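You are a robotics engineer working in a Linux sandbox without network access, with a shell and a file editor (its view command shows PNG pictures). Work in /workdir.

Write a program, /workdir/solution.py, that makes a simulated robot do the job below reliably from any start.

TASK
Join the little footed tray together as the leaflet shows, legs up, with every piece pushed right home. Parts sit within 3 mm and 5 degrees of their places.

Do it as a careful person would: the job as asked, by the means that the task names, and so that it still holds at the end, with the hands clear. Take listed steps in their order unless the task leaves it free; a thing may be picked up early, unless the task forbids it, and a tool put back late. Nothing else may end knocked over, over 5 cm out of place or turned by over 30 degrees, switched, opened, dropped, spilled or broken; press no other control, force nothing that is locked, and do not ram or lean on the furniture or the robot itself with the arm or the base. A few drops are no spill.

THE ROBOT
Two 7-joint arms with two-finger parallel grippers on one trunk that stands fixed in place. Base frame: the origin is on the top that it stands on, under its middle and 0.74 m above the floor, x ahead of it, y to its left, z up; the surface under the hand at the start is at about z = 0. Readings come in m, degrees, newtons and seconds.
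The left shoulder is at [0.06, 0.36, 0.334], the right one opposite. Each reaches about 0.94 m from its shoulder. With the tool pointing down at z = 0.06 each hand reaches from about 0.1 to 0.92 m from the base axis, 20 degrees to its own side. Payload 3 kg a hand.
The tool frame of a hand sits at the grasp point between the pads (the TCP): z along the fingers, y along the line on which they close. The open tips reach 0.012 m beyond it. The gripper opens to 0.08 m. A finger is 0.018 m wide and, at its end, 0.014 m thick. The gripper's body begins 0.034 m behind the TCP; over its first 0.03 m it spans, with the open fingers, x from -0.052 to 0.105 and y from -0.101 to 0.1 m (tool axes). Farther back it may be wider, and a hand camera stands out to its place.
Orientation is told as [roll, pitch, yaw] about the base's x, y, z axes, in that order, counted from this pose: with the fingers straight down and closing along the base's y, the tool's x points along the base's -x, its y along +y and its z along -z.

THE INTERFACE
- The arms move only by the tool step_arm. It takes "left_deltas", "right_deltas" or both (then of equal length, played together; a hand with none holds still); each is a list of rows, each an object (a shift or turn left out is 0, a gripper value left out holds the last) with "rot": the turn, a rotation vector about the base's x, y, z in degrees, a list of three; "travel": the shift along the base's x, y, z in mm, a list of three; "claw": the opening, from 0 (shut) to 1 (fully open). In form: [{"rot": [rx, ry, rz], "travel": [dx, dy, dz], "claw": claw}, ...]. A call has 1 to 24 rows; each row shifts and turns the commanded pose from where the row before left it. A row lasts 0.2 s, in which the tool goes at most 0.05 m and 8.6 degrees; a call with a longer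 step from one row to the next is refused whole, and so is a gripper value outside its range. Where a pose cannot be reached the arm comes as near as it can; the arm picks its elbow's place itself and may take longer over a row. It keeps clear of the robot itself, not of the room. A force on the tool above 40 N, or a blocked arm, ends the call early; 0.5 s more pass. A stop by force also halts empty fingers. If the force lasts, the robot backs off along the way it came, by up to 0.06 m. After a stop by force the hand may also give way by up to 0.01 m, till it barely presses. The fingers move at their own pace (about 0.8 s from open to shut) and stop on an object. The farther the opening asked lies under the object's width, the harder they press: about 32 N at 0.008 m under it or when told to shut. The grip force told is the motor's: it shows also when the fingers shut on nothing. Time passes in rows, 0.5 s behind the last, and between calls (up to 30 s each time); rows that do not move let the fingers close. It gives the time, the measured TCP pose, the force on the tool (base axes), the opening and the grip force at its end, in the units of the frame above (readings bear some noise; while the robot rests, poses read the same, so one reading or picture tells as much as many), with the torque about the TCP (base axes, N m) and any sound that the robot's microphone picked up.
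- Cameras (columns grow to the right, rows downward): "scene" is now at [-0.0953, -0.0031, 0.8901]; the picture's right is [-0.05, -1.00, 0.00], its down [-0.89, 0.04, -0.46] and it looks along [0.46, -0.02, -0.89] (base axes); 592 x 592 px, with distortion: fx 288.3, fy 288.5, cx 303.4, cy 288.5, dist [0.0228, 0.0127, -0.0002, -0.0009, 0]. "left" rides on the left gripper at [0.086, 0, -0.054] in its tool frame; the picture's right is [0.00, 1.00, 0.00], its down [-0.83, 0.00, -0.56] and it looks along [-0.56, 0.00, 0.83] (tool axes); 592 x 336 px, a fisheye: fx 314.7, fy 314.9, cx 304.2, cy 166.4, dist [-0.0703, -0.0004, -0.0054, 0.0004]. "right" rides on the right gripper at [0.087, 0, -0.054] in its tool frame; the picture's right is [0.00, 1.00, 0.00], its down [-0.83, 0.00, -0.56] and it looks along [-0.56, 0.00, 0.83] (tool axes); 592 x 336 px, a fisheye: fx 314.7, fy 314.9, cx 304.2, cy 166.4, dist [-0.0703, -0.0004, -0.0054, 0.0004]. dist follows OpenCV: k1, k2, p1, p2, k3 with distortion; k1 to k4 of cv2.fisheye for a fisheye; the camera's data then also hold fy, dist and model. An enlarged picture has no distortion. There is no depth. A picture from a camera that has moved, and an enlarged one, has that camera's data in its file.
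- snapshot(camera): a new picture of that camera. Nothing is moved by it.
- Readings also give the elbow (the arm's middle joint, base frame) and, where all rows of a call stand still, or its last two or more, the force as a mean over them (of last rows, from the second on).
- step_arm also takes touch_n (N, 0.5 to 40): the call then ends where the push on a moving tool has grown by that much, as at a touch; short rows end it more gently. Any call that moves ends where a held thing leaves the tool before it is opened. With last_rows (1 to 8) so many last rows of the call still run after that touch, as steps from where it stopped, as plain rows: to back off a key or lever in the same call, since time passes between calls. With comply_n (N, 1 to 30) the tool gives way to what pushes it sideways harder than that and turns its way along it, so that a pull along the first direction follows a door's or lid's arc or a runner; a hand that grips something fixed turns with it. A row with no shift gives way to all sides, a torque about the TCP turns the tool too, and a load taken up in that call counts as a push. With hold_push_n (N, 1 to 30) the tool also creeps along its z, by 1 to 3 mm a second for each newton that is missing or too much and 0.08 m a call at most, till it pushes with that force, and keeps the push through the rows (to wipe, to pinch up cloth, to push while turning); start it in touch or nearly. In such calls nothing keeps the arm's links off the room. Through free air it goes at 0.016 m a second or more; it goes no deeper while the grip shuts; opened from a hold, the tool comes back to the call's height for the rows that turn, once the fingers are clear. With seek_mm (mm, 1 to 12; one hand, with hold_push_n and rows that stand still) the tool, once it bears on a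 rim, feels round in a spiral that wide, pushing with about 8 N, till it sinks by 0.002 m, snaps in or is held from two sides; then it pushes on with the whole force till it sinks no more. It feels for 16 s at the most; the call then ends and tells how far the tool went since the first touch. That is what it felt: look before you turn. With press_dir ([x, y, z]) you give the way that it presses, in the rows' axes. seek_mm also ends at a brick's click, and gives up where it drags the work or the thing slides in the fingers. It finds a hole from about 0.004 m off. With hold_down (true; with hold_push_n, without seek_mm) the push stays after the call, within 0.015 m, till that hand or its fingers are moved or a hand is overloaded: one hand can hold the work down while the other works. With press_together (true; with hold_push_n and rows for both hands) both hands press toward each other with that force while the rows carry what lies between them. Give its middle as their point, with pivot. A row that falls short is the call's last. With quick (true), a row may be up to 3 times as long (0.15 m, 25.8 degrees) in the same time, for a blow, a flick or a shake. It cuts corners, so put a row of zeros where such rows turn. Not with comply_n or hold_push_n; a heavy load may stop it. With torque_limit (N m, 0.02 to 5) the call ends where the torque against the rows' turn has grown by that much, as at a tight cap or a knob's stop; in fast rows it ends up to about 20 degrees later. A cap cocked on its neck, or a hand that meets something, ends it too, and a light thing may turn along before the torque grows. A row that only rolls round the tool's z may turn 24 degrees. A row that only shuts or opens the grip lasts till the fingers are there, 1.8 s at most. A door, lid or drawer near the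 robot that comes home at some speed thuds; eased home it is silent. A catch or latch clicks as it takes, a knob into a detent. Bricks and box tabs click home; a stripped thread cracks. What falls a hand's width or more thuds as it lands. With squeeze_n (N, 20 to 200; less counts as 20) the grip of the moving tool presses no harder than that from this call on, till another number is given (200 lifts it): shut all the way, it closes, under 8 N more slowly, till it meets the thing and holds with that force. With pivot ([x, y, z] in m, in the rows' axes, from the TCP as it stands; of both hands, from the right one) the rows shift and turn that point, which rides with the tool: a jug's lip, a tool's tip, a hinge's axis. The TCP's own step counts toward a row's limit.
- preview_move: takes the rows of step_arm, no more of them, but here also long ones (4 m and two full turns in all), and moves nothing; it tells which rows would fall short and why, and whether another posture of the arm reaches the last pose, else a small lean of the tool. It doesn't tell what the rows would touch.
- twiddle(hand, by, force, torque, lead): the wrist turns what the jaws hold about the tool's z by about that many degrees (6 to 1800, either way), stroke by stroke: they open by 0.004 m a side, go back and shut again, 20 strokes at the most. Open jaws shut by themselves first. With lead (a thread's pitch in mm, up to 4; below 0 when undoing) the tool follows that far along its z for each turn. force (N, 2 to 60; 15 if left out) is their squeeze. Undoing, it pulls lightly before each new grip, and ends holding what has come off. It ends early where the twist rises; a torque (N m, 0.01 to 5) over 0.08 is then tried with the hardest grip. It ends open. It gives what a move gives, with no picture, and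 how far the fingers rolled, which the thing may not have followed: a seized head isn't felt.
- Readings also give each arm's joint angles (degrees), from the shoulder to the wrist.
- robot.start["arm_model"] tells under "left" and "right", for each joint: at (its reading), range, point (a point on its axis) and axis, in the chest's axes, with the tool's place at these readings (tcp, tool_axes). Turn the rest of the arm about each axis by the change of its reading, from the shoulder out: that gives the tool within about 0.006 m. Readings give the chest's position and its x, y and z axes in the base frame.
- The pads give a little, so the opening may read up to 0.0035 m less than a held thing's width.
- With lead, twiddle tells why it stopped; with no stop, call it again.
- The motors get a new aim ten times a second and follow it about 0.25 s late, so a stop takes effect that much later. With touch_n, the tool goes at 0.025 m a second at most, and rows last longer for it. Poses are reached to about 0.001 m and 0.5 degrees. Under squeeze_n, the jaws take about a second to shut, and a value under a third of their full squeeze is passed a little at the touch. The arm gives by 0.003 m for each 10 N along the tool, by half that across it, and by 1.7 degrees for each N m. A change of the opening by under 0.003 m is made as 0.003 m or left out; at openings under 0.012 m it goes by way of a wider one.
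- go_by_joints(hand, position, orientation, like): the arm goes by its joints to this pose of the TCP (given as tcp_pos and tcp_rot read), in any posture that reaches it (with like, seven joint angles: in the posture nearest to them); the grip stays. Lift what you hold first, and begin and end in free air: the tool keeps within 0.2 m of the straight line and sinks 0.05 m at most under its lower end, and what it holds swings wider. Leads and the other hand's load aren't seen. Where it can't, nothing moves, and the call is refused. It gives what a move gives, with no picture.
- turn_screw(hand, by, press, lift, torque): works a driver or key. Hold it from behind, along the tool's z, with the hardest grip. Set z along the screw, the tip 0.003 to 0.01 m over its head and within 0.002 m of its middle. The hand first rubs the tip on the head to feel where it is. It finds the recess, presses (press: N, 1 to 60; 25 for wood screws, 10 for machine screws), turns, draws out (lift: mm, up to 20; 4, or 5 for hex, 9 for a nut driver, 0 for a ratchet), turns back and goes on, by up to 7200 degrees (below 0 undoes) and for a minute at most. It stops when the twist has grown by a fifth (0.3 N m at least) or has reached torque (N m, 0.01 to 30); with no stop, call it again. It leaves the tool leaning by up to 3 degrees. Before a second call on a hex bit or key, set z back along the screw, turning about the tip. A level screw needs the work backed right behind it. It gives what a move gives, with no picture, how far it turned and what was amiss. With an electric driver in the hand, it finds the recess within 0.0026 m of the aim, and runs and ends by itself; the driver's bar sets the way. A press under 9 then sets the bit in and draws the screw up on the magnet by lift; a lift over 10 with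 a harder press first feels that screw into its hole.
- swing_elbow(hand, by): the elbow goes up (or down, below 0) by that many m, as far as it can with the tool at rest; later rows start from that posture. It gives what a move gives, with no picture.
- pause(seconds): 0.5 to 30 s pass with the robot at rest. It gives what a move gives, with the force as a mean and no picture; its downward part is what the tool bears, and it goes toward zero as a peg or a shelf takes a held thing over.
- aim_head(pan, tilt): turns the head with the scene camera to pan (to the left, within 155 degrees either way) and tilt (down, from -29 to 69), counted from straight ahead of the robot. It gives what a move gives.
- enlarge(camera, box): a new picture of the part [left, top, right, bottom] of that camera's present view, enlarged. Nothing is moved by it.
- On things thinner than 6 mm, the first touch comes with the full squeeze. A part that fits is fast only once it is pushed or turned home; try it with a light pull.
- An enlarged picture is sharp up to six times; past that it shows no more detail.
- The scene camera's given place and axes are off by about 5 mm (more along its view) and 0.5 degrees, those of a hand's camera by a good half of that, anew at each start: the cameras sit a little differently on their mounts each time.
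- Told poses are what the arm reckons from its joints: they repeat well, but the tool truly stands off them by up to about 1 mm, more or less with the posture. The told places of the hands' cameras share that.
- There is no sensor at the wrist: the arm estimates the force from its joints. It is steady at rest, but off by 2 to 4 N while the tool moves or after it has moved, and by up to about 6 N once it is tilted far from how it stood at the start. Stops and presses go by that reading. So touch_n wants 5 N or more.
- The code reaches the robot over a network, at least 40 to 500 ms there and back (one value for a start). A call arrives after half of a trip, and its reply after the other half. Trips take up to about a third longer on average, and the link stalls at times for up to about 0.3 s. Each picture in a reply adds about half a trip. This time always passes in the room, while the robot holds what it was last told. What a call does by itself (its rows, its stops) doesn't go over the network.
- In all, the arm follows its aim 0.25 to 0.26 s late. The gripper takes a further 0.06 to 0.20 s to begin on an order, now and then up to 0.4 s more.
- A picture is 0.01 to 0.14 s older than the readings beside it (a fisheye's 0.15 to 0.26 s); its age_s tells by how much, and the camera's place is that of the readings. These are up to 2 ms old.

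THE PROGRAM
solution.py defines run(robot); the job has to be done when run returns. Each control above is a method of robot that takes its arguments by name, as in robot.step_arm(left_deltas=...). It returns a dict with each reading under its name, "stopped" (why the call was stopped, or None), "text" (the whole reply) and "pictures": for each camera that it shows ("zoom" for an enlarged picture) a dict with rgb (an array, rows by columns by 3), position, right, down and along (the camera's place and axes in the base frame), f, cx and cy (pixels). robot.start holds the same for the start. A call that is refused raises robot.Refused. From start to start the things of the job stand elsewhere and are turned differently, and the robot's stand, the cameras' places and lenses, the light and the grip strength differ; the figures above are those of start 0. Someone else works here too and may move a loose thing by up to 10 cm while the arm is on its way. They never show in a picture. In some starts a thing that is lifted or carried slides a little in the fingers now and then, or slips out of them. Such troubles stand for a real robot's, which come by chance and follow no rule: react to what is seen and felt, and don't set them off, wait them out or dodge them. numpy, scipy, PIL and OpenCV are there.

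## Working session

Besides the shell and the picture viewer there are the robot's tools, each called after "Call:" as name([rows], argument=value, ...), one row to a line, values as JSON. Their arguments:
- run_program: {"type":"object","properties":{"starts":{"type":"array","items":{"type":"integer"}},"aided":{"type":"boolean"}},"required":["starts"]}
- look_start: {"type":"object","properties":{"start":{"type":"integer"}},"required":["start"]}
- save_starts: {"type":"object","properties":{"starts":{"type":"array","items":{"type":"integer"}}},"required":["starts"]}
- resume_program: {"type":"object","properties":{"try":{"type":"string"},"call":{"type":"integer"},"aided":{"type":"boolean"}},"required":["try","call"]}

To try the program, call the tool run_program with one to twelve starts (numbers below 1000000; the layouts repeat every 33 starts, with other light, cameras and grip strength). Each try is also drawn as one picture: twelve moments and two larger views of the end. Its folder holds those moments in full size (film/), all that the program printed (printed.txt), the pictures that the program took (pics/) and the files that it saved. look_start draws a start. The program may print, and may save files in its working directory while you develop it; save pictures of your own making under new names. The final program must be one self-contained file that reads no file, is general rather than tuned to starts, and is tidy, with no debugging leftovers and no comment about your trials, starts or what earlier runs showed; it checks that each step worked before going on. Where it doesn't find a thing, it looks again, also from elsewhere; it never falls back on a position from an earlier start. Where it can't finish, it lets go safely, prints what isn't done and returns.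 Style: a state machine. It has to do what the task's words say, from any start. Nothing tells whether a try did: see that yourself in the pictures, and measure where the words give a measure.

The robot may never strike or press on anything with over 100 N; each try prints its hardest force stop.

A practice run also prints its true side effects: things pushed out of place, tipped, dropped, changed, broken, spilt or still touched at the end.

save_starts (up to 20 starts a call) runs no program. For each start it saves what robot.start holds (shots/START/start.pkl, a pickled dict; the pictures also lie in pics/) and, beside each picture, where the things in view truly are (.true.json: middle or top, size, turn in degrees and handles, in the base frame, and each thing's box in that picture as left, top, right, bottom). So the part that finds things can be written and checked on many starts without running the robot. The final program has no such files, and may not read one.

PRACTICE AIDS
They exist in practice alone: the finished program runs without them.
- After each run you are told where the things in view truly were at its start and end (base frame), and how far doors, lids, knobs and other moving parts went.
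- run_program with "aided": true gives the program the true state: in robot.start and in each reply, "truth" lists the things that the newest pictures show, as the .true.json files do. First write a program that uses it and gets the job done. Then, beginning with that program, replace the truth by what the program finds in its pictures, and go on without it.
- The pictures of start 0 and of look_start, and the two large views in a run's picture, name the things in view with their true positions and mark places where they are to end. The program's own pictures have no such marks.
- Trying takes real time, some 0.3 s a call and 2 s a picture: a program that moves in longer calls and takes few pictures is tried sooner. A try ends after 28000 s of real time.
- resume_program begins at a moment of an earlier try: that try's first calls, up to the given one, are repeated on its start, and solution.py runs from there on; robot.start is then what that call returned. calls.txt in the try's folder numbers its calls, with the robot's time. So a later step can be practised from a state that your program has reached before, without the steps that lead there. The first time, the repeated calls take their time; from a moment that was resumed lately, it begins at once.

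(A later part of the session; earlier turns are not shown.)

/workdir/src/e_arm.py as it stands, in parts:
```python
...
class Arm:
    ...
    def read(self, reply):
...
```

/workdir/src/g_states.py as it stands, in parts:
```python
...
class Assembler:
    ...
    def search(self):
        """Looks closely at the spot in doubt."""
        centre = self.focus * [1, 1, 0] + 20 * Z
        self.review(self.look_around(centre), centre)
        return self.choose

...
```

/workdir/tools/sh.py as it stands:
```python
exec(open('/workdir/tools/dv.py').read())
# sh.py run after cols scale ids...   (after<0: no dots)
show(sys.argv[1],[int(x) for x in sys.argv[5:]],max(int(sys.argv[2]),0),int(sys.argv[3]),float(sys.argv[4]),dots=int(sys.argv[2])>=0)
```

View /workdir/view/a.png

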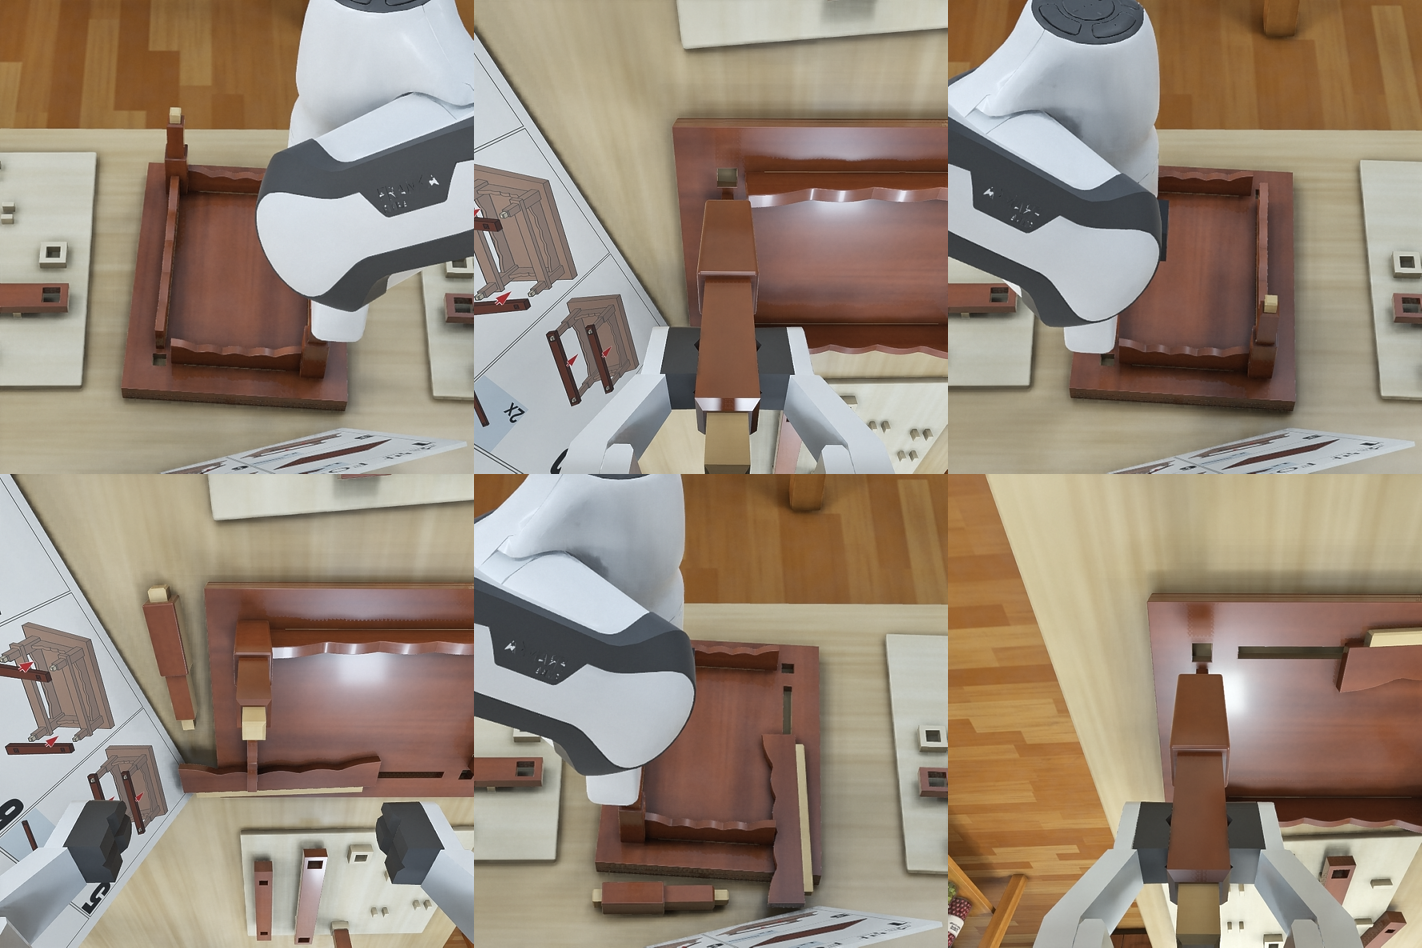

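```bash
cd /workdir && sed -n 715,880p runs/024_start18/log.txt | grep -v -E "^      off|sd 5.0|sd 3.0" | cut -c1-170
```

```text
   track panel 11 q 0.90 [ 0.3 -0.  -0.4 -0.   0.  -0.1] sd 0.8
   pic 90 scene
   track foot runner 1 q 0.73 [ 0.  -0.2 -0.   0.   0.1  0.1] sd 0.5
[insert] t=646 cpu=40 
    r [644.5 -46.9 157.3] [  0.3 -21.3  85.7] F[-0.3  0.8 -0.2] gap 22.0 j[-10  35  38] 
    r [644.5 -46.7 149.5] [  0.3 -21.3  85.7] F[-1.8  0.6  0.6] gap 22.0 j[-10  36  37] 
    r [644.7 -47.  141.1] [  0.3 -21.3  85.8] F[-0.9  0.1  1.5] gap 22.0 j[-9 37 37] 
    r [644.7 -47.  141.1] [  0.3 -21.3  85.8] F[-1.   0.2  1.4] gap 22.0 j[-9 37 37] 
    r [644.9 -46.4 138.6] [  0.3 -21.1  85.8] F[-2.   1.8  0.9] gap 22.0 j[-9 37 36] stopped in row 6 (right hand): the force on the tool changed by as much as was asked;
   height left 13.5
[withdraw] t=652 cpu=40 
    r [644.7 -46.7 146.5] [  0.3 -21.3  85.7] F[-1.  -0.5 -0.8] gap 22.0 j[-9 36 37] 
[carry] t=653 cpu=40 
[line_up] t=655 cpu=40 
   pic 91 right
   track panel 11 q 0.86 [ 0.1 -0.1 -0.2 -0.  -0.  -0. ] sd 0.8
   pic 92 scene
   track foot runner 1 q 0.72 [-0.  -0.1 -0.   0.   0.1  0.1] sd 0.5
[insert] t=656 cpu=40 
    r [643.  -42.9 158.2] [  0.3 -21.3  85.7] F[-0.4  0.1  1.3] gap 22.0 j[-9 35 38] 
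    r [643.  -42.7 150.4] [  0.3 -21.3  85.8] F[-1.3  0.1  0.5] gap 22.0 j[-9 36 37] 
    r [643.  -42.7 141. ] [  0.3 -21.3  85.8] F[-0.6 -0.7  2.3] gap 22.0 j[-9 37 37] 
    r [643.  -42.8 141. ] [  0.3 -21.3  85.7] F[-0.7 -0.8  2.3] gap 22.0 j[-9 37 37] 
    r [643.6 -42.5 132.8] [  0.1 -20.9  85.9] F[-1.6  1.6  1.5] gap 22.0 j[-8 38 36] stopped in row 9 (right hand): the force on the tool changed by as much as was asked;
   height left 7.5
[press] t=663 cpu=40 
    r [644.1 -42.1 133. ] [ -0.2 -21.   86.1] F[-2.3  1.   3. ] gap 22.0 j[-8 38 36] stopped in row 7 (right hand): the force on the tool changed by as much as was asked;
[withdraw] t=666 cpu=40 
    r [643.1 -42.3 145.3] [  0.4 -21.5  85.9] F[-2.1  1.2 -1.7] gap 22.0 j[-9 36 37] 
[carry] t=667 cpu=40 
[line_up] t=668 cpu=40 
   pic 93 right
   track panel 11 q 0.37 [-0.  -0.1 -0.2 -0.  -0.   0. ] sd 0.8
   hunt  q 0.00 [542.1 -35.   65.6] [-0.  -0.  -3.7] 1.3s
   pic 94 scene
   track foot runner 1 q 0.28 [-0.1  0.4 -0.1  0.   0.   0. ] sd 0.5
[carry] t=670 cpu=42 
[line_up] t=673 cpu=42 
   pic 95 right
   track panel 11 q 0.42 [-0.  -0.2  0.   0.  -0.  -0. ] sd 0.8
   hunt  q 0.00 [542.  -35.2  65.8] [ 0.  -0.  -3.8] 1.1s
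   pic 96 scene
   track foot runner 1 q 0.70 [ 0.1 -0.  -0.1  0.  -0.   0. ] sd 0.5
[insert] t=674 cpu=43 
    r [646.4 -46.  157.7] [  0.4 -26.4  85.9] F[-1.3 -0.4 -1.4] gap 22.0 j[-14  37  42] 
    r [646.3 -45.9 149.7] [  0.4 -26.5  85.9] F[-0.4  0.8  1.9] gap 22.0 j[-14  38  41] 
    r [646.  -46.  141.3] [  0.4 -26.4  85.9] F[-1.8  2.2 -0.2] gap 22.0 j[-13  38  41] 
    r [646.  -46.  141.3] [  0.4 -26.4  85.9] F[-1.9  2.2 -0.1] gap 22.0 j[-13  38  41] 
    r [647.2 -45.5 138.7] [  0.2 -26.   86.1] F[-0.3  1.4  1.8] gap 22.0 j[-13  39  40] stopped in row 5 (right hand): the force on the tool changed by as much as was ask
   height left 13.5
[withdraw] t=681 cpu=43 
    r [645.6 -45.5 146.1] [  0.2 -26.   86.1] F[-1.   1.8 -0.4] gap 22.0 j[-13  38  41] 
[carry] t=682 cpu=43 
[line_up] t=684 cpu=43 
   pic 97 right
   track panel 11 q 0.50 [-0.5  0.3  0.1  0.  -0.  -0.1] sd 0.8
   pic 98 scene
   track foot runner 1 q 0.41 [ 0.  -0.  -0.1  0.   0.   0. ] sd 0.5
   track foot runner 1 q 0.64 [ 1.8 -1.8  4.3  0.9  2.9  1.6] sd 7.5
   track foot runner 1 q 0.61 [-4.5 -1.1 -7.1  0.9  3.   1.4] sd 7.5
   track foot runner 1 q 0.19 [-4.  -0.2  6.4  0.  19.  -0.5] sd 7.5
   track foot runner 1 q 0.28 [13.4 -0.  -6.5 -0.2 13.5 -0.1] sd 7.5
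   track foot runner 1 q 0.59 [  1.2  -0.4   3.1   0.6 -13.2   0.7] sd 7.5
   track foot runner 1 q 0.57 [ -1.7   0.9 -10.4   0.5 -13.2   0.5] sd 7.5
   track foot runner 1 q 0.30 [ 2.4 -0.7  7.4  0.  23.3  0.3] sd 7.5
   track foot runner 1 q 0.18 [-1.5  0.2 12.4  0.1  9.9 -0.3] sd 7.5
   track foot runner 1 q 0.39 [ -3.1  -0.   -7.3   0.1 -25.1  -0. ] sd 7.5
   track foot runner 1 q 0.20 [ 9.7  0.1  0.4 -0.1 -1.3 -0.1] sd 7.5
   track foot runner 1 q 0.10 [  6.9   0.2 -10.6  -0.3  -5.4   0.7] sd 7.5
   track foot runner 1 q 0.04 [  4.4  -0.1 -14.9  -0.1  -6.6   0.2] sd 7.5
   track foot runner 1 q 0.09 [-4.2  0.2 -0.   0.3 -7.2  0.1] sd 7.5
   track foot runner 1 q 0.12 [  0.5  -0.3  -2.   -0.4 -10.5  -0.2] sd 7.5
   track foot runner 1 q 0.11 [13.4  0.2 -4.8 -0.1 11.   0.1] sd 7.5
   track foot runner 1 q 0.22 [ 11.8   0.1 -14.5   0.1   7.6  -0.1] sd 7.5
   track foot runner 1 q 0.10 [-1.3  0.2 -1.3  0.   6.5 -0. ] sd 7.5
   track foot runner 1 q 0.13 [-14.5   0.3   9.6  -0.6 -11.9  -0. ] sd 7.5
[carry] t=685 cpu=45 
[set_down] t=685 cpu=45 
    r [542.9 243.8  23.2] [  0.4 -27.7   5.9] F[ 0.6 -0.6  1.3] gap 22.0 j[ 62  60 -12] stopped in row 19 (right hand): the force on the tool changed by as much as was as
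    r [527.  242.2  53.9] [  0.4 -27.7   5.9] F[ 0.6 -1.6  1.5] gap 36.0 j[ 63  54 -12] 
[search] t=701 cpu=45 
    straighten right [-58.0, -23.2, 0.0, 129.7, 0.0, 73.6, -0.1] None
   pic 99 left
   pic 100 left
   pic 101 left
   track leg 1 q 0.65 [-0.7 -4.2 -0.7  0.   0.  -0. ] sd 0.8
   misfit leg xy 4.3 z -0.7..-0.7
   track leg 1 q 0.69 [-0.6 -4.8  1.1 -0.  -0.  -0. ] sd 0.8
   misfit leg xy 4.9 z -0.6..-0.6
   track stretcher 1 q 0.39 [-1.2  0.5 -0.4  0.  -0.1  0.3] sd 0.8
   misfit stretcher xy 5.3 z -0.6..0.0
   track long apron 1 q 0.75 [ 4.2 -0.7 -0.9  0.   0.1  0.1] sd 0.8
   misfit long apron xy 4.4 z -1.1..-0.8
   track foot runner 1 q 0.85 [ 0.1 -0.3 -0.2 -0.   0.  -0. ] sd 0.8
   track foot runner 1 q 0.84 [-0.2 -1.9  7.  -0.   0.1  0.1] sd 0.8
[choose] t=731 cpu=46 
[approach] t=741 cpu=46 right stretcher cost 0.15 open 46 place 1
   pic 102 right
   track stretcher 1 q 0.74 [-0.6 -0.3 -0.2 -0.  -0.  -0. ] sd 0.8
[grasp] t=750 cpu=47 
    r [596.4  31.2 155.7] [  0.5  -0.3 176.2] F[-1.5 -1.6  0.5] gap 47.0 j[ 3 39 38] 
    r [596.   30.3  81.4] [  0.5  -0.3 176.2] F[-1.5  0.3  1.9] gap 47.0 j[ 6 46 34] 
    r [595.9  30.5  81.8] [  0.4  -0.2 176.2] F[-1.2 -1.1  1.1] gap 26.4 j[ 6 46 34] 
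   misfit stretcher xy 4.8 z -0.6..-0.2
[press] t=756 cpu=47 
[release] t=758 cpu=47 
    r [596.3  30.3 116.9] [  0.4  -0.1 176.2] F[-0.7 -0.9 -0.6] gap 40.3 j[ 5 42 36] 
   pic 103 right
   track panel 11 q 0.44 [ 1.1 -0.7 -1.8 -0.  -0.4  0.5] sd 0.8
   pic 104 scene
   track stretcher 1 q 0.74 [-0.3  0.4 -0.3  0.  -0.  -0.1] sd 0.8
   misfit stretcher xy 0.6 z -0.3..-0.2
Joined a stretcher.
[choose] t=764 cpu=47 
[approach] t=773 cpu=47 left foot runner cost 0.00 open 41 place 0
   pic 105 left
   track foot runner 1 q 0.86 [-0.2 -0.1  0.2 -0.   0.  -0. ] sd 0.8
[grasp] t=779 cpu=47 
    l [435.3 371.9 154.8] [  -1.2   -0.2 -101.3] F[-0.2  1.5 -0.7] gap 42.0 j[-5 -9  3] 
    l [431.7 372.9  22.2] [  -1.2   -0.2 -101.3] F[0.6 0.5 0.7] gap 42.0 j[-4 18  1] 
    l [431.7 372.9  22.1] [  -1.2   -0.2 -101.3] F[0.4 0.4 0.7] gap 21.2 j[-4 18  1] 
    l [431.9 372.3  41.7] [  -1.2   -0.2 -101.4] F[-0.3  1.2 -1.4] gap 21.2 j[-4 14  2] 
[carry] t=790 cpu=47 
[line_up] t=795 cpu=47 
   pic 106 left
   track panel 11 q 0.25 [-0.2 -0.3  0.6 -0.  -0.  -0.2] sd 0.8
   hunt  q 0.19 [551.2 -61.7  65.7] [-0.2 -0.2 86.3] 1.4s
Setback: the tray is not where it was.
[recover] t=796 cpu=49 
[step_aside] t=796 cpu=49 
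```

```bash
cd /workdir && grep -n -E "^\[|Setback|hunt|Joined|heard|stopped in|leant" runs/024_start26/log.txt | cut -c1-220 | head -120
```

```text
1:[survey] t=0 cpu=0 
3:   hunt leaflet q 0.63 [209.   77.6 131.2] [-0.1 -0.1 91.8] 1.1s
5:   hunt panel q 0.88 [523.   33.9  10.9] [ 0.  -0.4  8.7] 1.1s
7:   hunt board q 0.82 [557.3 352.9  66. ] [-0.3 -0.1 93.3] 2.3s
9:   hunt board q 0.80 [ 565.4 -241.6   65.5] [-0.3 -0.1 89. ] 2.2s
10:[calibrate] t=11 cpu=5 
35:   hunt foot runner q 0.85 [431.3 383.5  23.1] [ -0.7   0.  105.7] 4.7s
56:   hunt foot runner q 0.80 [ 424.7 -366.5   16.8] [ 1.5 -5.1 64. ] 5.7s
64:[choose] t=71 cpu=17 
65:[approach] t=71 cpu=17 right long apron cost 0.00 open 28 place 0
69:[grasp] t=89 cpu=17 
74:[carry] t=101 cpu=17 
75:    r [ 616.6 -259.1  200.1] [-0.1 -0.2 87.6] F[ 0.9 -1.5 -0.8] gap 0.0 j[ 34  14 -24] stopped in row 6 (right hand): the held thing left the tool; the commanded pose is now the measured one
76:Setback: the right arm was stopped: stopped in row 6 (right hand): the held thing left the tool; the commanded pose is now the measured one.
77:[recover] t=103 cpu=17 
79:[search] t=106 cpu=17 
97:   hunt long apron q 0.69 [ 571.2 -259.2   17.1] [-75.4  -0.  106.7] 2.7s
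106:[choose] t=125 cpu=23 
108:[approach] t=139 cpu=23 left long apron cost 0.00 open 28 place 1
112:[grasp] t=146 cpu=23 
117:[carry] t=157 cpu=23 
118:[line_up] t=163 cpu=23 
125:[insert] t=164 cpu=24 
137:[press] t=177 cpu=24 
138:[release] t=179 cpu=24 
147:Joined a long apron.
148:[choose] t=187 cpu=24 
149:[approach] t=195 cpu=25 right long apron cost 0.44 open 53 place None
153:[grasp] t=204 cpu=25 
158:Setback: the fingers missed the long apron.
159:[recover] t=216 cpu=25 
161:[search] t=219 cpu=25 
169:   hunt  q 0.00 [ 573.3 -245.8   64.7] [-0.1 -0.1 89.6] 3.4s
172:   hunt long apron q 0.63 [ 585.3 -254.6   17.2] [-74.6  -0.1 104.4] 2.6s
183:[choose] t=239 cpu=34 
185:[approach] t=255 cpu=35 right long apron cost 0.46 open 53 place None
189:[grasp] t=264 cpu=35 
192:    r [ 598.6 -284.7   37.3] [  5.   14.8 106. ] F[-2.  -3.2 -0.8] gap 0.0 j[-12  34  22] stops so far: 1, the hardest at 50 N | stopped in row 2 (right hand): the force on the tool passed its limit at 50 N (the read
194:Setback: the fingers missed the long apron.
195:[recover] t=276 cpu=35 
197:[search] t=279 cpu=35 
210:   hunt long apron q 0.67 [ 599.6 -250.3   17.1] [ 83.1  -2.1 -74.5] 2.6s
213:   hunt short apron q 0.76 [ 703.1 -241.6   27.6] [14.  -0.  90.7] 2.6s
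222:[choose] t=299 cpu=42 
225:[approach] t=314 cpu=43 right long apron cost 0.16 open 53 place None
230:[grasp] t=323 cpu=43 
235:[carry] t=334 cpu=43 
236:[hand_over] t=334 cpu=43 
269:[carry] t=371 cpu=45 
272:[line_up] t=379 cpu=45 
279:[insert] t=380 cpu=46 
291:[press] t=393 cpu=46 
293:[release] t=394 cpu=46 
305:Joined a long apron.
306:[choose] t=402 cpu=46 
310:[approach] t=417 cpu=46 left short apron cost 0.00 open 28 place 1
315:[grasp] t=424 cpu=46 
320:[carry] t=436 cpu=46 
322:[line_up] t=440 cpu=46 
329:[insert] t=442 cpu=47 
341:[press] t=454 cpu=47 
343:[release] t=456 cpu=47 
355:Joined a short apron.
356:[choose] t=464 cpu=47 
359:[approach] t=474 cpu=47 right short apron cost 0.00 open 28 place 0
364:[grasp] t=481 cpu=47 
369:[carry] t=493 cpu=47 
371:[line_up] t=499 cpu=47 
375:   hunt  q 0.00 [521.3  26.4  25.6] [0.  0.  8.2] 1.1s
376:Setback: the tray is not where it was.
377:[recover] t=500 cpu=49 
378:[step_aside] t=500 cpu=49 
384:   hunt  q 0.44 [521.   26.9  25.5] [0.  0.  8.2] 1.5s
385:[carry] t=509 cpu=50 
387:[line_up] t=516 cpu=50 
391:   hunt  q 0.00 [521.   26.9  25.6] [0.  0.  8.2] 1.1s
392:Setback: the tray is not where it was.
393:[recover] t=518 cpu=52 
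394:[step_aside] t=518 cpu=52 
400:   hunt  q 0.44 [520.9  26.9  25.5] [-0.   0.   8.1] 1.6s
401:[carry] t=526 cpu=53 
403:[line_up] t=534 cpu=53 
407:   hunt  q 0.45 [667.6  38.3  25.6] [-0.  -0.  82.1] 1.2s
411:[carry] t=535 cpu=55 
413:[line_up] t=542 cpu=55 
417:   hunt  q 0.74 [521.2  27.5  25.1] [-0.2 -0.1  8.1] 1.3s
421:[carry] t=543 cpu=57 
423:[line_up] t=551 cpu=57 
427:   hunt  q 0.00 [521.3  27.4  25.6] [0.  0.  8.1] 1.1s
428:Setback: the tray is not where it was.
429:[recover] t=552 cpu=58 
430:[step_aside] t=552 cpu=58 
436:   hunt  q 0.44 [520.9  26.9  25.6] [ 0.  -0.   8.2] 1.6s
437:[carry] t=561 cpu=60 
439:[line_up] t=568 cpu=60 
443:   hunt  q 0.19 [673.9  49.6  25.5] [-0.  -0.  -6.1] 1.1s
444:Setback: the tray is not where it was.
445:[recover] t=569 cpu=61 
446:[step_aside] t=569 cpu=61 
452:   hunt  q 0.44 [520.8  26.9  25.7] [0.  0.  8.2] 1.5s
453:[carry] t=578 cpu=63 
455:[line_up] t=585 cpu=63 
459:   hunt  q 0.53 [667.   36.   25.6] [ 0.  -0.  82.1] 1.1s
463:[carry] t=587 cpu=64 
465:[line_up] t=594 cpu=64 
469:   hunt  q 0.73 [521.4  27.5  25.3] [-0.1 -0.1  8.1] 1.3s
473:[carry] t=595 cpu=66 
475:[line_up] t=602 cpu=66 
479:   hunt  q 0.00 [521.4  27.5  25.6] [0.  0.  8.1] 1.2s
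480:Setback: the tray is not where it was.
481:[recover] t=603 cpu=67 
482:[step_aside] t=603 cpu=67 
488:   hunt  q 0.46 [520.9  26.9  25.6] [ 0.  -0.   8.2] 1.5s
489:[carry] t=612 cpu=69 
490:    r [ 642.9 -153.8  192.6] [10.4  1.6 93. ] F[ 0.1 -2.8 -0.6] gap 0.0 j[-18  34  44] heard: thud | stops so far: 1, the hardest at 50 N | stopped in row 4 (right hand): the held thing left the tool; the commanded p
491:Setback: the right arm was stopped: stopped in row 4 (right hand): the held thing left the tool; the commanded pose is now the measured one.
492:[recover] t=616 cpu=69 
494:[search] t=620 cpu=69 
505:   hunt  q 0.51 [520.9  27.2  26.2] [0.  0.  8.1] 3.3s
508:   hunt  q 0.06 [ 560.9 -311.    64.9] [  -0.     0.  -102.9] 2.7s
```

```bash
cd /workdir && sed -n '149,158p;185,194p;359,392p;489,600p' runs/024_start26/log.txt | grep -v -E "^      off|sd 5.0|sd 3.0" | cut -c1-200; grep -n "pic " runs/024_start26/log.txt | awk '{printf "%s%s ",$1,$3}'
```

```text
[approach] t=195 cpu=25 right long apron cost 0.44 open 53 place None
   pic 21 right
   track long apron 1 q 0.65 [-0.3 -0.   0.3 -0.  -0.  -0.1] sd 0.8
[grasp] t=204 cpu=25 
    r [ 584.2 -255.   155.2] [  4.6  14.7 107.9] F[-1.  -1.7 -0.6] gap 52.7 j[-16  18  31] 
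    r [ 583.4 -289.8   30.1] [  4.6  14.7 107.9] F[-0.9 -2.5  0. ] gap 52.7 j[-12  33  21] 
    r [ 584.6 -289.3   37.6] [  4.5  14.7 107.9] F[-4.3 -4.6 17.5] gap 0.0 j[-13  32  22] 
    r [ 584.8 -288.9   38.4] [  4.6  14.7 107.9] F[-0.9 -2.1 -0.9] gap 53.2 j[-13  32  22] 
Setback: the fingers missed the long apron.
[approach] t=255 cpu=35 right long apron cost 0.46 open 53 place None
   pic 25 right
   track long apron 1 q 0.66 [-0.3 -0.1  0.2  0.  -0.   0.1] sd 0.8
[grasp] t=264 cpu=35 
    r [ 598.6 -249.9  155.1] [  5.3  14.9 106.1] F[-1.1 -1.1 -1.2] gap 53.0 j[-15  20  31] 
    r [ 597.6 -285.8   30. ] [  5.3  14.9 106.1] F[-1.1 -1.  -0.5] gap 53.0 j[-12  35  21] 
    r [ 598.6 -284.7   37.3] [  5.   14.8 106. ] F[-2.  -3.2 -0.8] gap 0.0 j[-12  34  22] stops so far: 1, the hardest at 50 N | stopped in row 2 (right hand): the force on the tool passed its limit a
    r [ 598.5 -284.8   37.2] [  5.   14.8 106. ] F[-1.6 -3.  -1.9] gap 53.5 j[-12  34  22] stops so far: 1, the hardest at 50 N
Setback: the fingers missed the long apron.
[approach] t=474 cpu=47 right short apron cost 0.00 open 28 place 0
    r [ 734.8 -242.5  154.3] [14.   0.1 90.8] F[-0.6 -2.4 -0.7] gap 79.5 j[-15  50  35] stops so far: 1, the hardest at 50 N
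   pic 41 right
   track short apron 1 q 0.81 [-0.2  0.3  0.4  0.   0.  -0. ] sd 0.8
[grasp] t=481 cpu=47 
    r [ 734.8 -242.9  154.4] [14.   0.1 90.7] F[-0.6 -2.2 -0.6] gap 27.5 j[-15  50  35] stops so far: 1, the hardest at 50 N
    r [ 703.6 -242.7   31.3] [14.   0.1 90.7] F[ 0.2 -1.2  0.1] gap 27.5 j[-15  55  31] stops so far: 1, the hardest at 50 N
    r [ 703.9 -242.7   31.5] [13.9  0.  90.8] F[ 0.  -1.6 -0.1] gap 8.0 j[-15  55  31] stops so far: 1, the hardest at 50 N
    r [ 704.6 -243.2   51. ] [13.8 -0.1 90.7] F[ 0.  -1.3 -6.1] gap 8.0 j[-15  53  32] stops so far: 1, the hardest at 50 N
[carry] t=493 cpu=47 
    r [419.   10.7 154.9] [ 0.3  0.4 98.1] F[-1.5 -1.9 -0.4] gap 8.0 j[-6 18 51] stops so far: 1, the hardest at 50 N
[line_up] t=499 cpu=47 
   pic 42 right
   track panel 4 q 0.05 [-0.2  0.6  0.2  0.  -0.   0.1] sd 0.8
   hunt  q 0.00 [521.3  26.4  25.6] [0.  0.  8.2] 1.1s
Setback: the tray is not where it was.
[recover] t=500 cpu=49 
[step_aside] t=500 cpu=49 
    r [419.2  10.6 204.6] [ 0.3  0.4 98.1] F[-1.8 -2.7 -2.7] gap 8.0 j[-11  10  57] stops so far: 1, the hardest at 50 N
    r [ 703.2 -242.9  204.9] [13.8 -0.1 90.9] F[-0.1 -1.8 -0.3] gap 8.0 j[-19  40  38] stops so far: 1, the hardest at 50 N
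   pic 43 scene
   track panel 4 q 0.45 [-0.3  0.5 -0.1  0.   0.  -0. ] sd 0.8
   hunt  q 0.44 [521.   26.9  25.5] [0.  0.  8.2] 1.5s
[carry] t=509 cpu=50 
    r [419.   10.9 154.9] [ 0.1  0.1 98.2] F[ 0.1 -2.5 -0.1] gap 8.0 j[-6 18 51] stops so far: 1, the hardest at 50 N
[line_up] t=516 cpu=50 
   pic 44 right
   track panel 4 q 0.06 [-0.2  0.   0.2  0.  -0.   0. ] sd 0.8
   hunt  q 0.00 [521.   26.9  25.6] [0.  0.  8.2] 1.1s
Setback: the tray is not where it was.
[carry] t=612 cpu=69 
    r [ 642.9 -153.8  192.6] [10.4  1.6 93. ] F[ 0.1 -2.8 -0.6] gap 0.0 j[-18  34  44] heard: thud | stops so far: 1, the hardest at 50 N | stopped in row 4 (right hand): the held thing left the tool;
Setback: the right arm was stopped: stopped in row 4 (right hand): the held thing left the tool; the commanded pose is now the measured one.
[recover] t=616 cpu=69 
    r [ 651.5 -152.5  241.7] [10.5  1.5 93. ] F[-0.4 -2.  -0.9] gap 0.0 j[-18  32  45] stops so far: 1, the hardest at 50 N
[search] t=620 cpu=69 
    r [ 288.5 -724.3  420.1] [  0.1   0.3 -58. ] F[ 0.1 -2.6 -1.4] gap 80.0 j[-69 -24  10] stops so far: 1, the hardest at 50 N
    r [567.7 -20.7 314.6] [  0.2   0.1 -59.8] F[-1.5 -2.8 -0.6] gap 80.0 j[-17  20  57] stops so far: 1, the hardest at 50 N
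    r [567.5 -22.4 313.9] [  0.3   0.3 -59.8] F[-1.  -2.   0.9] gap 80.0 j[-18  19  57] stops so far: 1, the hardest at 50 N
   pic 60 right
    r [ 535.7 -258.6  313.5] [ 0.   0.2 45.1] F[-1.2 -2.3  0. ] gap 80.0 j[-43 -15  53] stops so far: 1, the hardest at 50 N
   pic 61 right
    r [ 773.  -227.4  313.5] [  0.2   0.2 150.2] F[-1.4 -2.2 -0.4] gap 80.0 j[-23  45  53] stops so far: 1, the hardest at 50 N
   pic 62 right
   track panel 4 q 0.50 [-0.2  0.2  0.5 -0.   0.  -0.1] sd 0.8
   hunt  q 0.51 [520.9  27.2  26.2] [0.  0.  8.1] 3.3s
   track board 3 q 0.03 [ 0.1  0.  -0.7 -0.   0.  -0. ] sd 0.8
   hunt  q 0.06 [ 560.9 -311.    64.9] [  -0.     0.  -102.9] 2.7s
   track long apron 1 q 0.32 [-0.1 -0.  -0.1 -0.   0.   0. ] sd 0.8
   hunt long apron q 0.00 [511.   96.5  32.1] [   0.    -0.  -171.9] 1.9s
   misfit long apron xy 0.0 z 0.0..0.0
   track short apron 1 q 0.79 [-0.2  0.  -0.1 -0.  -0.  -0. ] sd 0.8
   misfit short apron xy 0.2 z -0.1..-0.1
   track long apron 1 q 0.41 [ 0.   0.   0.1  0.  -0.   0.1] sd 0.8
   misfit long apron xy 0.1 z 0.1..0.2
   track leg 1 q 0.00 [-0.3 -0.1 -0.  -0.   0.  -0. ] sd 0.8
   hunt leg q 0.00 [ 590.6 -342.1   69.9] [ 70.2 -89.8  20.7] 2.3s
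   track leg 1 q 0.07 [-1.2 -0.3  0.1 -0.  -0.  -0. ] sd 0.8
   hunt leg q 0.00 [ 588.2 -142.3   69.9] [ 66.9 -89.8  23.7] 2.3s
   track stretcher 1 q 0.00 [ 0.  -0.1  0.   0.   0.  -0. ] sd 0.8
   hunt stretcher q 0.25 [ 399.8 -349.2   21.6] [ -91.9    4.  -104.4] 2.3s
   track foot runner 1 q 0.01 [-0.3 -0.2  0.4  0.   0.   0. ] sd 0.8
   hunt foot runner q 0.85 [ 400.2 -353.3    7.4] [ 1.  -0.1 80.6] 2.2s
   hunt stretcher q 0.00 [ 522.7 -243.    21.9] [ 1.4 -0.  96. ] 2.4s
   track stretcher 1 q 0.00 [ 0.  -0.1  0.   0.   0.  -0. ] sd 0.8
   track stretcher 1 q 0.10 [-0.4 -0.1 -1.8 -0.   0.1  0. ] sd 0.8
   track stretcher 1 q 0.10 [-0.6  0.3  0.2  0.   0.  -0. ] sd 0.8
   track stretcher 1 q 0.01 [ 0.   0.3  0.1 -0.  -0.   0. ] sd 0.8
   hunt long apron q 0.00 [511.   96.5  32.1] [   0.    -0.  -171.9] 2.5s
   track long apron 1 q 0.32 [-0.1 -0.  -0.1 -0.   0.   0. ] sd 0.8
   track long apron 1 q 0.32 [ 0.1  0.  -0.1  0.  -0.   0. ] sd 0.8
   track long apron 1 q 0.01 [-0. -0. -0.  0.  0. -0.] sd 0.8
   track long apron 1 q 0.01 [-0.1  0.7  0.4 -0.   0.   0. ] sd 0.8
   hunt leg q 0.00 [ 590.6 -342.1   69.9] [ 70.2 -89.8  20.7] 2.4s
   track leg 1 q 0.00 [-0.3 -0.1 -0.  -0.   0.  -0. ] sd 0.8
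   track leg 1 q 0.04 [ 0.4 -0.5  0.3 -0.  -0.  -0. ] sd 0.8
   track leg 1 q 0.06 [-0.   0.1 -0.1 -0.   0.  -0. ] sd 0.8
   track leg 1 q 0.11 [ 1.3  2.   0.7 -0.   0.  -0. ] sd 0.8
   track leg 1 q 0.11 [ 0.4 -0.4 -0.9  0.   0.   0. ] sd 0.8
   track leg 1 q 0.00 [-0.1 -0.3 -0.  -0.   0.  -0. ] sd 0.8
   track leg 1 q 0.07 [-1.3 -0.2  0.4  0.  -0.   0. ] sd 0.8
   hunt leg q 0.00 [ 588.2 -142.3   69.9] [ 66.9 -89.8  23.7] 2.4s
   track leg 1 q 0.07 [-1.2 -0.3  0.1 -0.  -0.  -0. ] sd 0.8
   track leg 1 q 0.04 [ 0.4 -0.5  0.3 -0.  -0.  -0. ] sd 0.8
   track leg 1 q 0.06 [-0.   0.1 -0.1 -0.   0.  -0. ] sd 0.8
   track leg 1 q 0.11 [ 1.3  2.   0.7 -0.   0.  -0. ] sd 0.8
   track leg 1 q 0.11 [ 0.4 -0.4 -0.9  0.   0.   0. ] sd 0.8
   track leg 1 q 0.00 [-0.1 -0.3 -0.  -0.   0.  -0. ] sd 0.8
   track leg 1 q 0.07 [-1.3 -0.2  0.4  0.  -0.   0. ] sd 0.8
   hunt short apron q 0.00 [ 641.9 -152.4  188.6] [10.6  1.3 92.8] 2.4s
   track short apron 1 q 0.03 [-0.5 -0.4 -0.3  0.  -0.   0. ] sd 0.8
   track short apron 1 q 0.01 [ 0.1  0.6  0.5 -0.  -0.  -0. ] sd 0.8
   track short apron 1 q 0.05 [-0.1  0.2 -0.  -0.  -0.  -0. ] sd 0.8
   track short apron 1 q 0.00 [-0.   0.1 -0.1 -0.   0.  -0. ] sd 0.8
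[choose] t=647 cpu=105 
[sweep] t=647 cpu=105 
    r [ 354.4 -716.5  409.8] [  0.3   0.3 -34.8] F[ 1.3 -3.2 -1.5] gap 80.0 j[-82 -20  28] stops so far: 1, the hardest at 50 N
    r [ 287.8 -724.8  420.7] [  0.3   0.2 -57.7] F[ 1.  -1.4 -0.8] gap 80.0 j[-88 -26  25] stops so far: 1, the hardest at 50 N
    straighten right [-58.6, -23.4, 0.6, 129.9, 0.1, 73.3, 0.1] None
   pic 63 scene
   hunt long apron q 0.43 [312.8  17.3  37.2] [ 24.    6.7 -95.3] 1.3s
   pic 64 scene
   hunt long apron q 0.76 [ 588.2 -268.8   15.3] [-86.8   2.7  93.3] 1.2s
[search] t=687 cpu=108 
    r [ 512.5 -137.8  314.1] [ -0.    0.1 -60. ] F[-0.5 -2.3 -0.5] gap 80.0 j[-30 -11  54] stops so far: 1, the hardest at 50 N
   pic 65 right
    r [ 512.6 -398.9  313.5] [ 0.1  0.  60.3] F[ 0.1 -1.4 -0.2] gap 80.0 j[-26 -16  20] stops so far: 1, the hardest at 50 N
2:0 4:1 6:2 8:3 11:4 12:5 13:6 14:7 15:8 17:9 18:10 19:11 66:12 80:13 81:14 82:15 109:16 119:17 122:18 140:19 143:20 150:21 162:22 163:23 164:24 186:25 199:26 201:27 203:28 227:29 240:30 241:31 273:32 276:33 298:34 301:35 312:36 323:37 326:38 348:39 351:40 361:41 372:42 381:43 388:44 397:45 404:46 408:47 414:48 418:49 424:50 433:51 440:52 449:53 456:54 460:55 466:56 470:57 476:58 485:59 498:60 500:61 502:62 593:63 595:64 599:65 601:66 603:67 676:68 680:69 682:70 684:71 772:72 774:73 
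```

View /workdir/runs/024_start26/film.png

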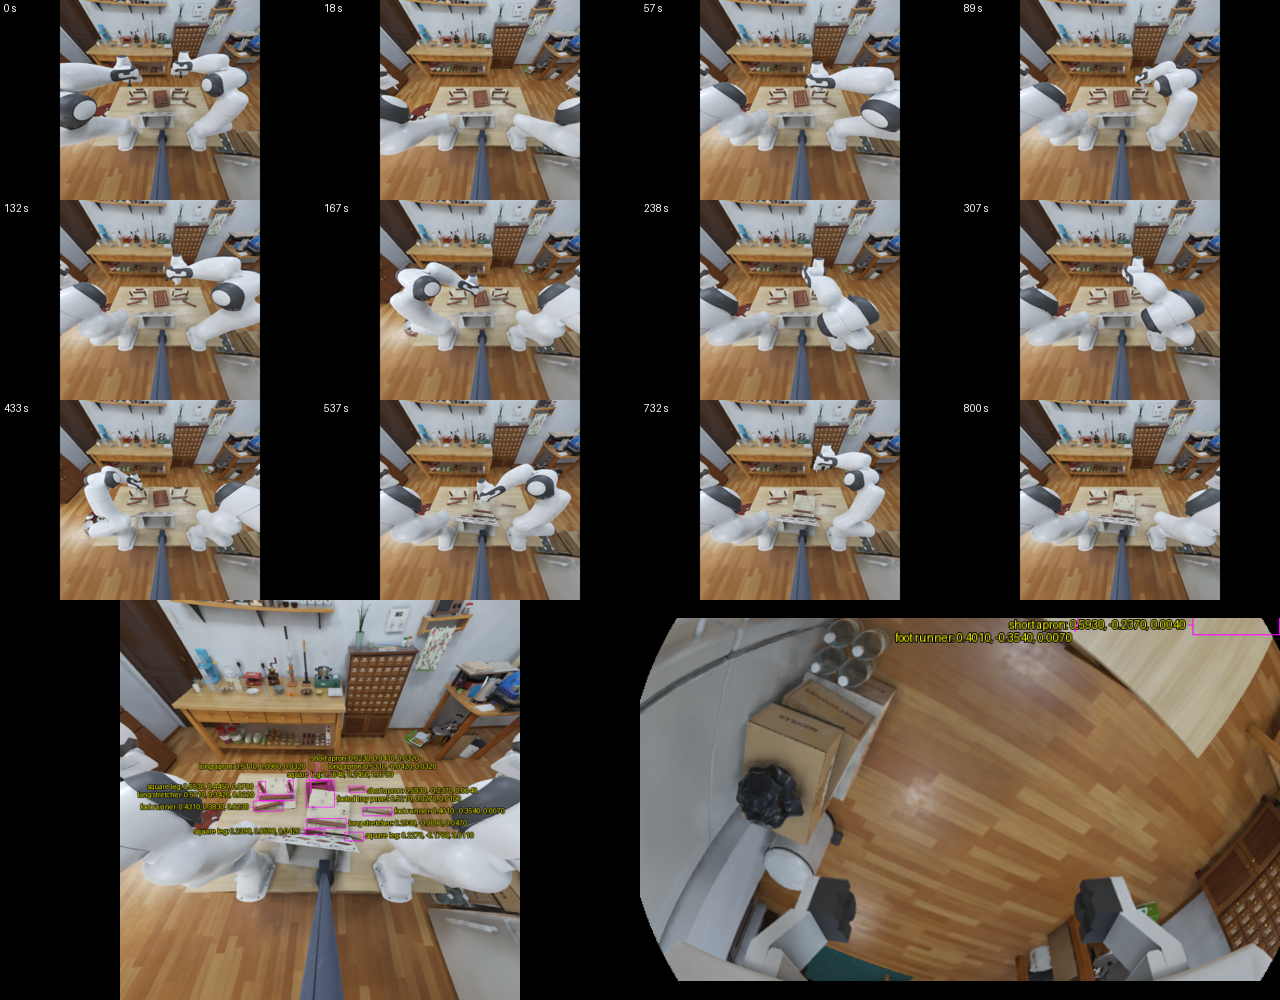

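```bash
cd /workdir && python tools/sh.py 024_start26 -1 3 0.8 21 25 27 41 42 43
```

```text
(no output)
```

View /workdir/view/a.png

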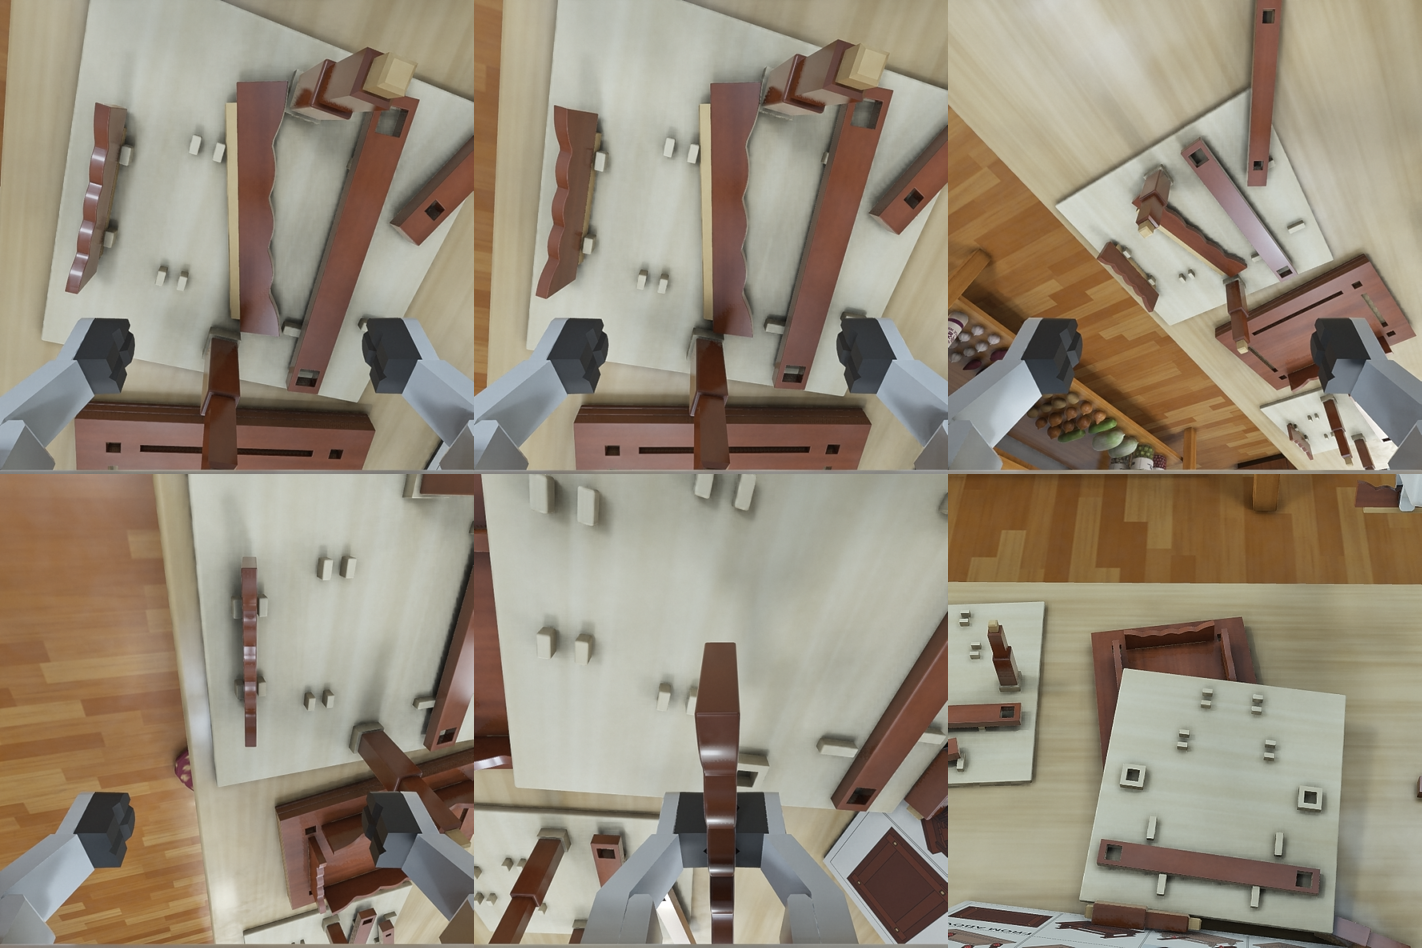

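```bash
cd /workdir && cat > t21.py <<'EOF'
import re,glob,numpy as np
out=[]
for f in sorted(glob.glob('runs/02[0-9]*/log.txt')):
    L=open(f).read().split('\n')
    for i,l in enumerate(L):
        if l.startswith('[approach]'): name=' '.join(l.split()[4:6])
        if l.startswith('[grasp]'):
            F=[]
            for m in L[i+1:i+8]:
                if m.startswith('['): nxt=m; break
                k=re.search(r'F\[(.*?)\]',m)
                if k: F.append(np.array(k[1].split(),float))
            if nxt.startswith('[carry') and len(F)>=4: out.append((F[-1][2]-F[-2][2],F[-1][2],F[-1][2]-F[0][2],np.linalg.norm(F[-2]-F[-3]),f[5:-8],name))
a=np.array([o[:4] for o in out]); print(len(a)); print(np.percentile(a,[0,1,5,50,95,99,100],axis=0).round(1))
for o in sorted(out)[:6]: print(np.round(o[:4],1),o[4:])
for o in sorted(out,key=lambda o:-o[3])[:8]: print(np.round(o[:4],1),o[4:])
EOF
python t21.py
```

```text
317
[[-7.2 -6.1 -5.5  0. ]
 [-5.2 -3.5 -3.7  0. ]
 [-3.9 -2.5 -2.8  0.1]
 [-1.5 -0.9 -1.1  0.2]
 [ 0.2  0.8  0.7  1.2]
 [ 1.3  1.3  1.4  2. ]
 [ 2.1  2.3  1.9  2.2]]
[-7.2 -1.5 -3.2  0.7] ('020_start20', 'foot runner')
[-6.6 -3.5 -2.2  2.2] ('022_start12', 'foot runner')
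[-6.  -6.1 -5.5  0.5] ('024_start26', 'short apron')
[-5.2 -2.8 -2.9  0.9] ('022_start9', 'stretcher cost')
[-5.  -0.8 -1.6  2.2] ('024_start24', 'long apron')
[-4.6 -2.6 -0.3  0.5] ('022_start12', 'stretcher cost')
[-5.  -0.8 -1.6  2.2] ('024_start24', 'long apron')
[-6.6 -3.5 -2.2  2.2] ('022_start12', 'foot runner')
[-0.4 -0.9 -1.9  2.1] ('020_start10', 'foot runner')
[-4.4 -1.3 -3.   2. ] ('022_start15', 'foot runner')
[-1.  -1.4 -1.8  1.9] ('020_start6', 'short apron')
[-3.6 -2.  -1.2  1.8] ('022_start8', 'long apron')
[-2.6 -1.1 -1.7  1.7] ('022_start23', 'long apron')
[ 0.  -0.1  0.9  1.6] ('020_start6', 'foot runner')
```

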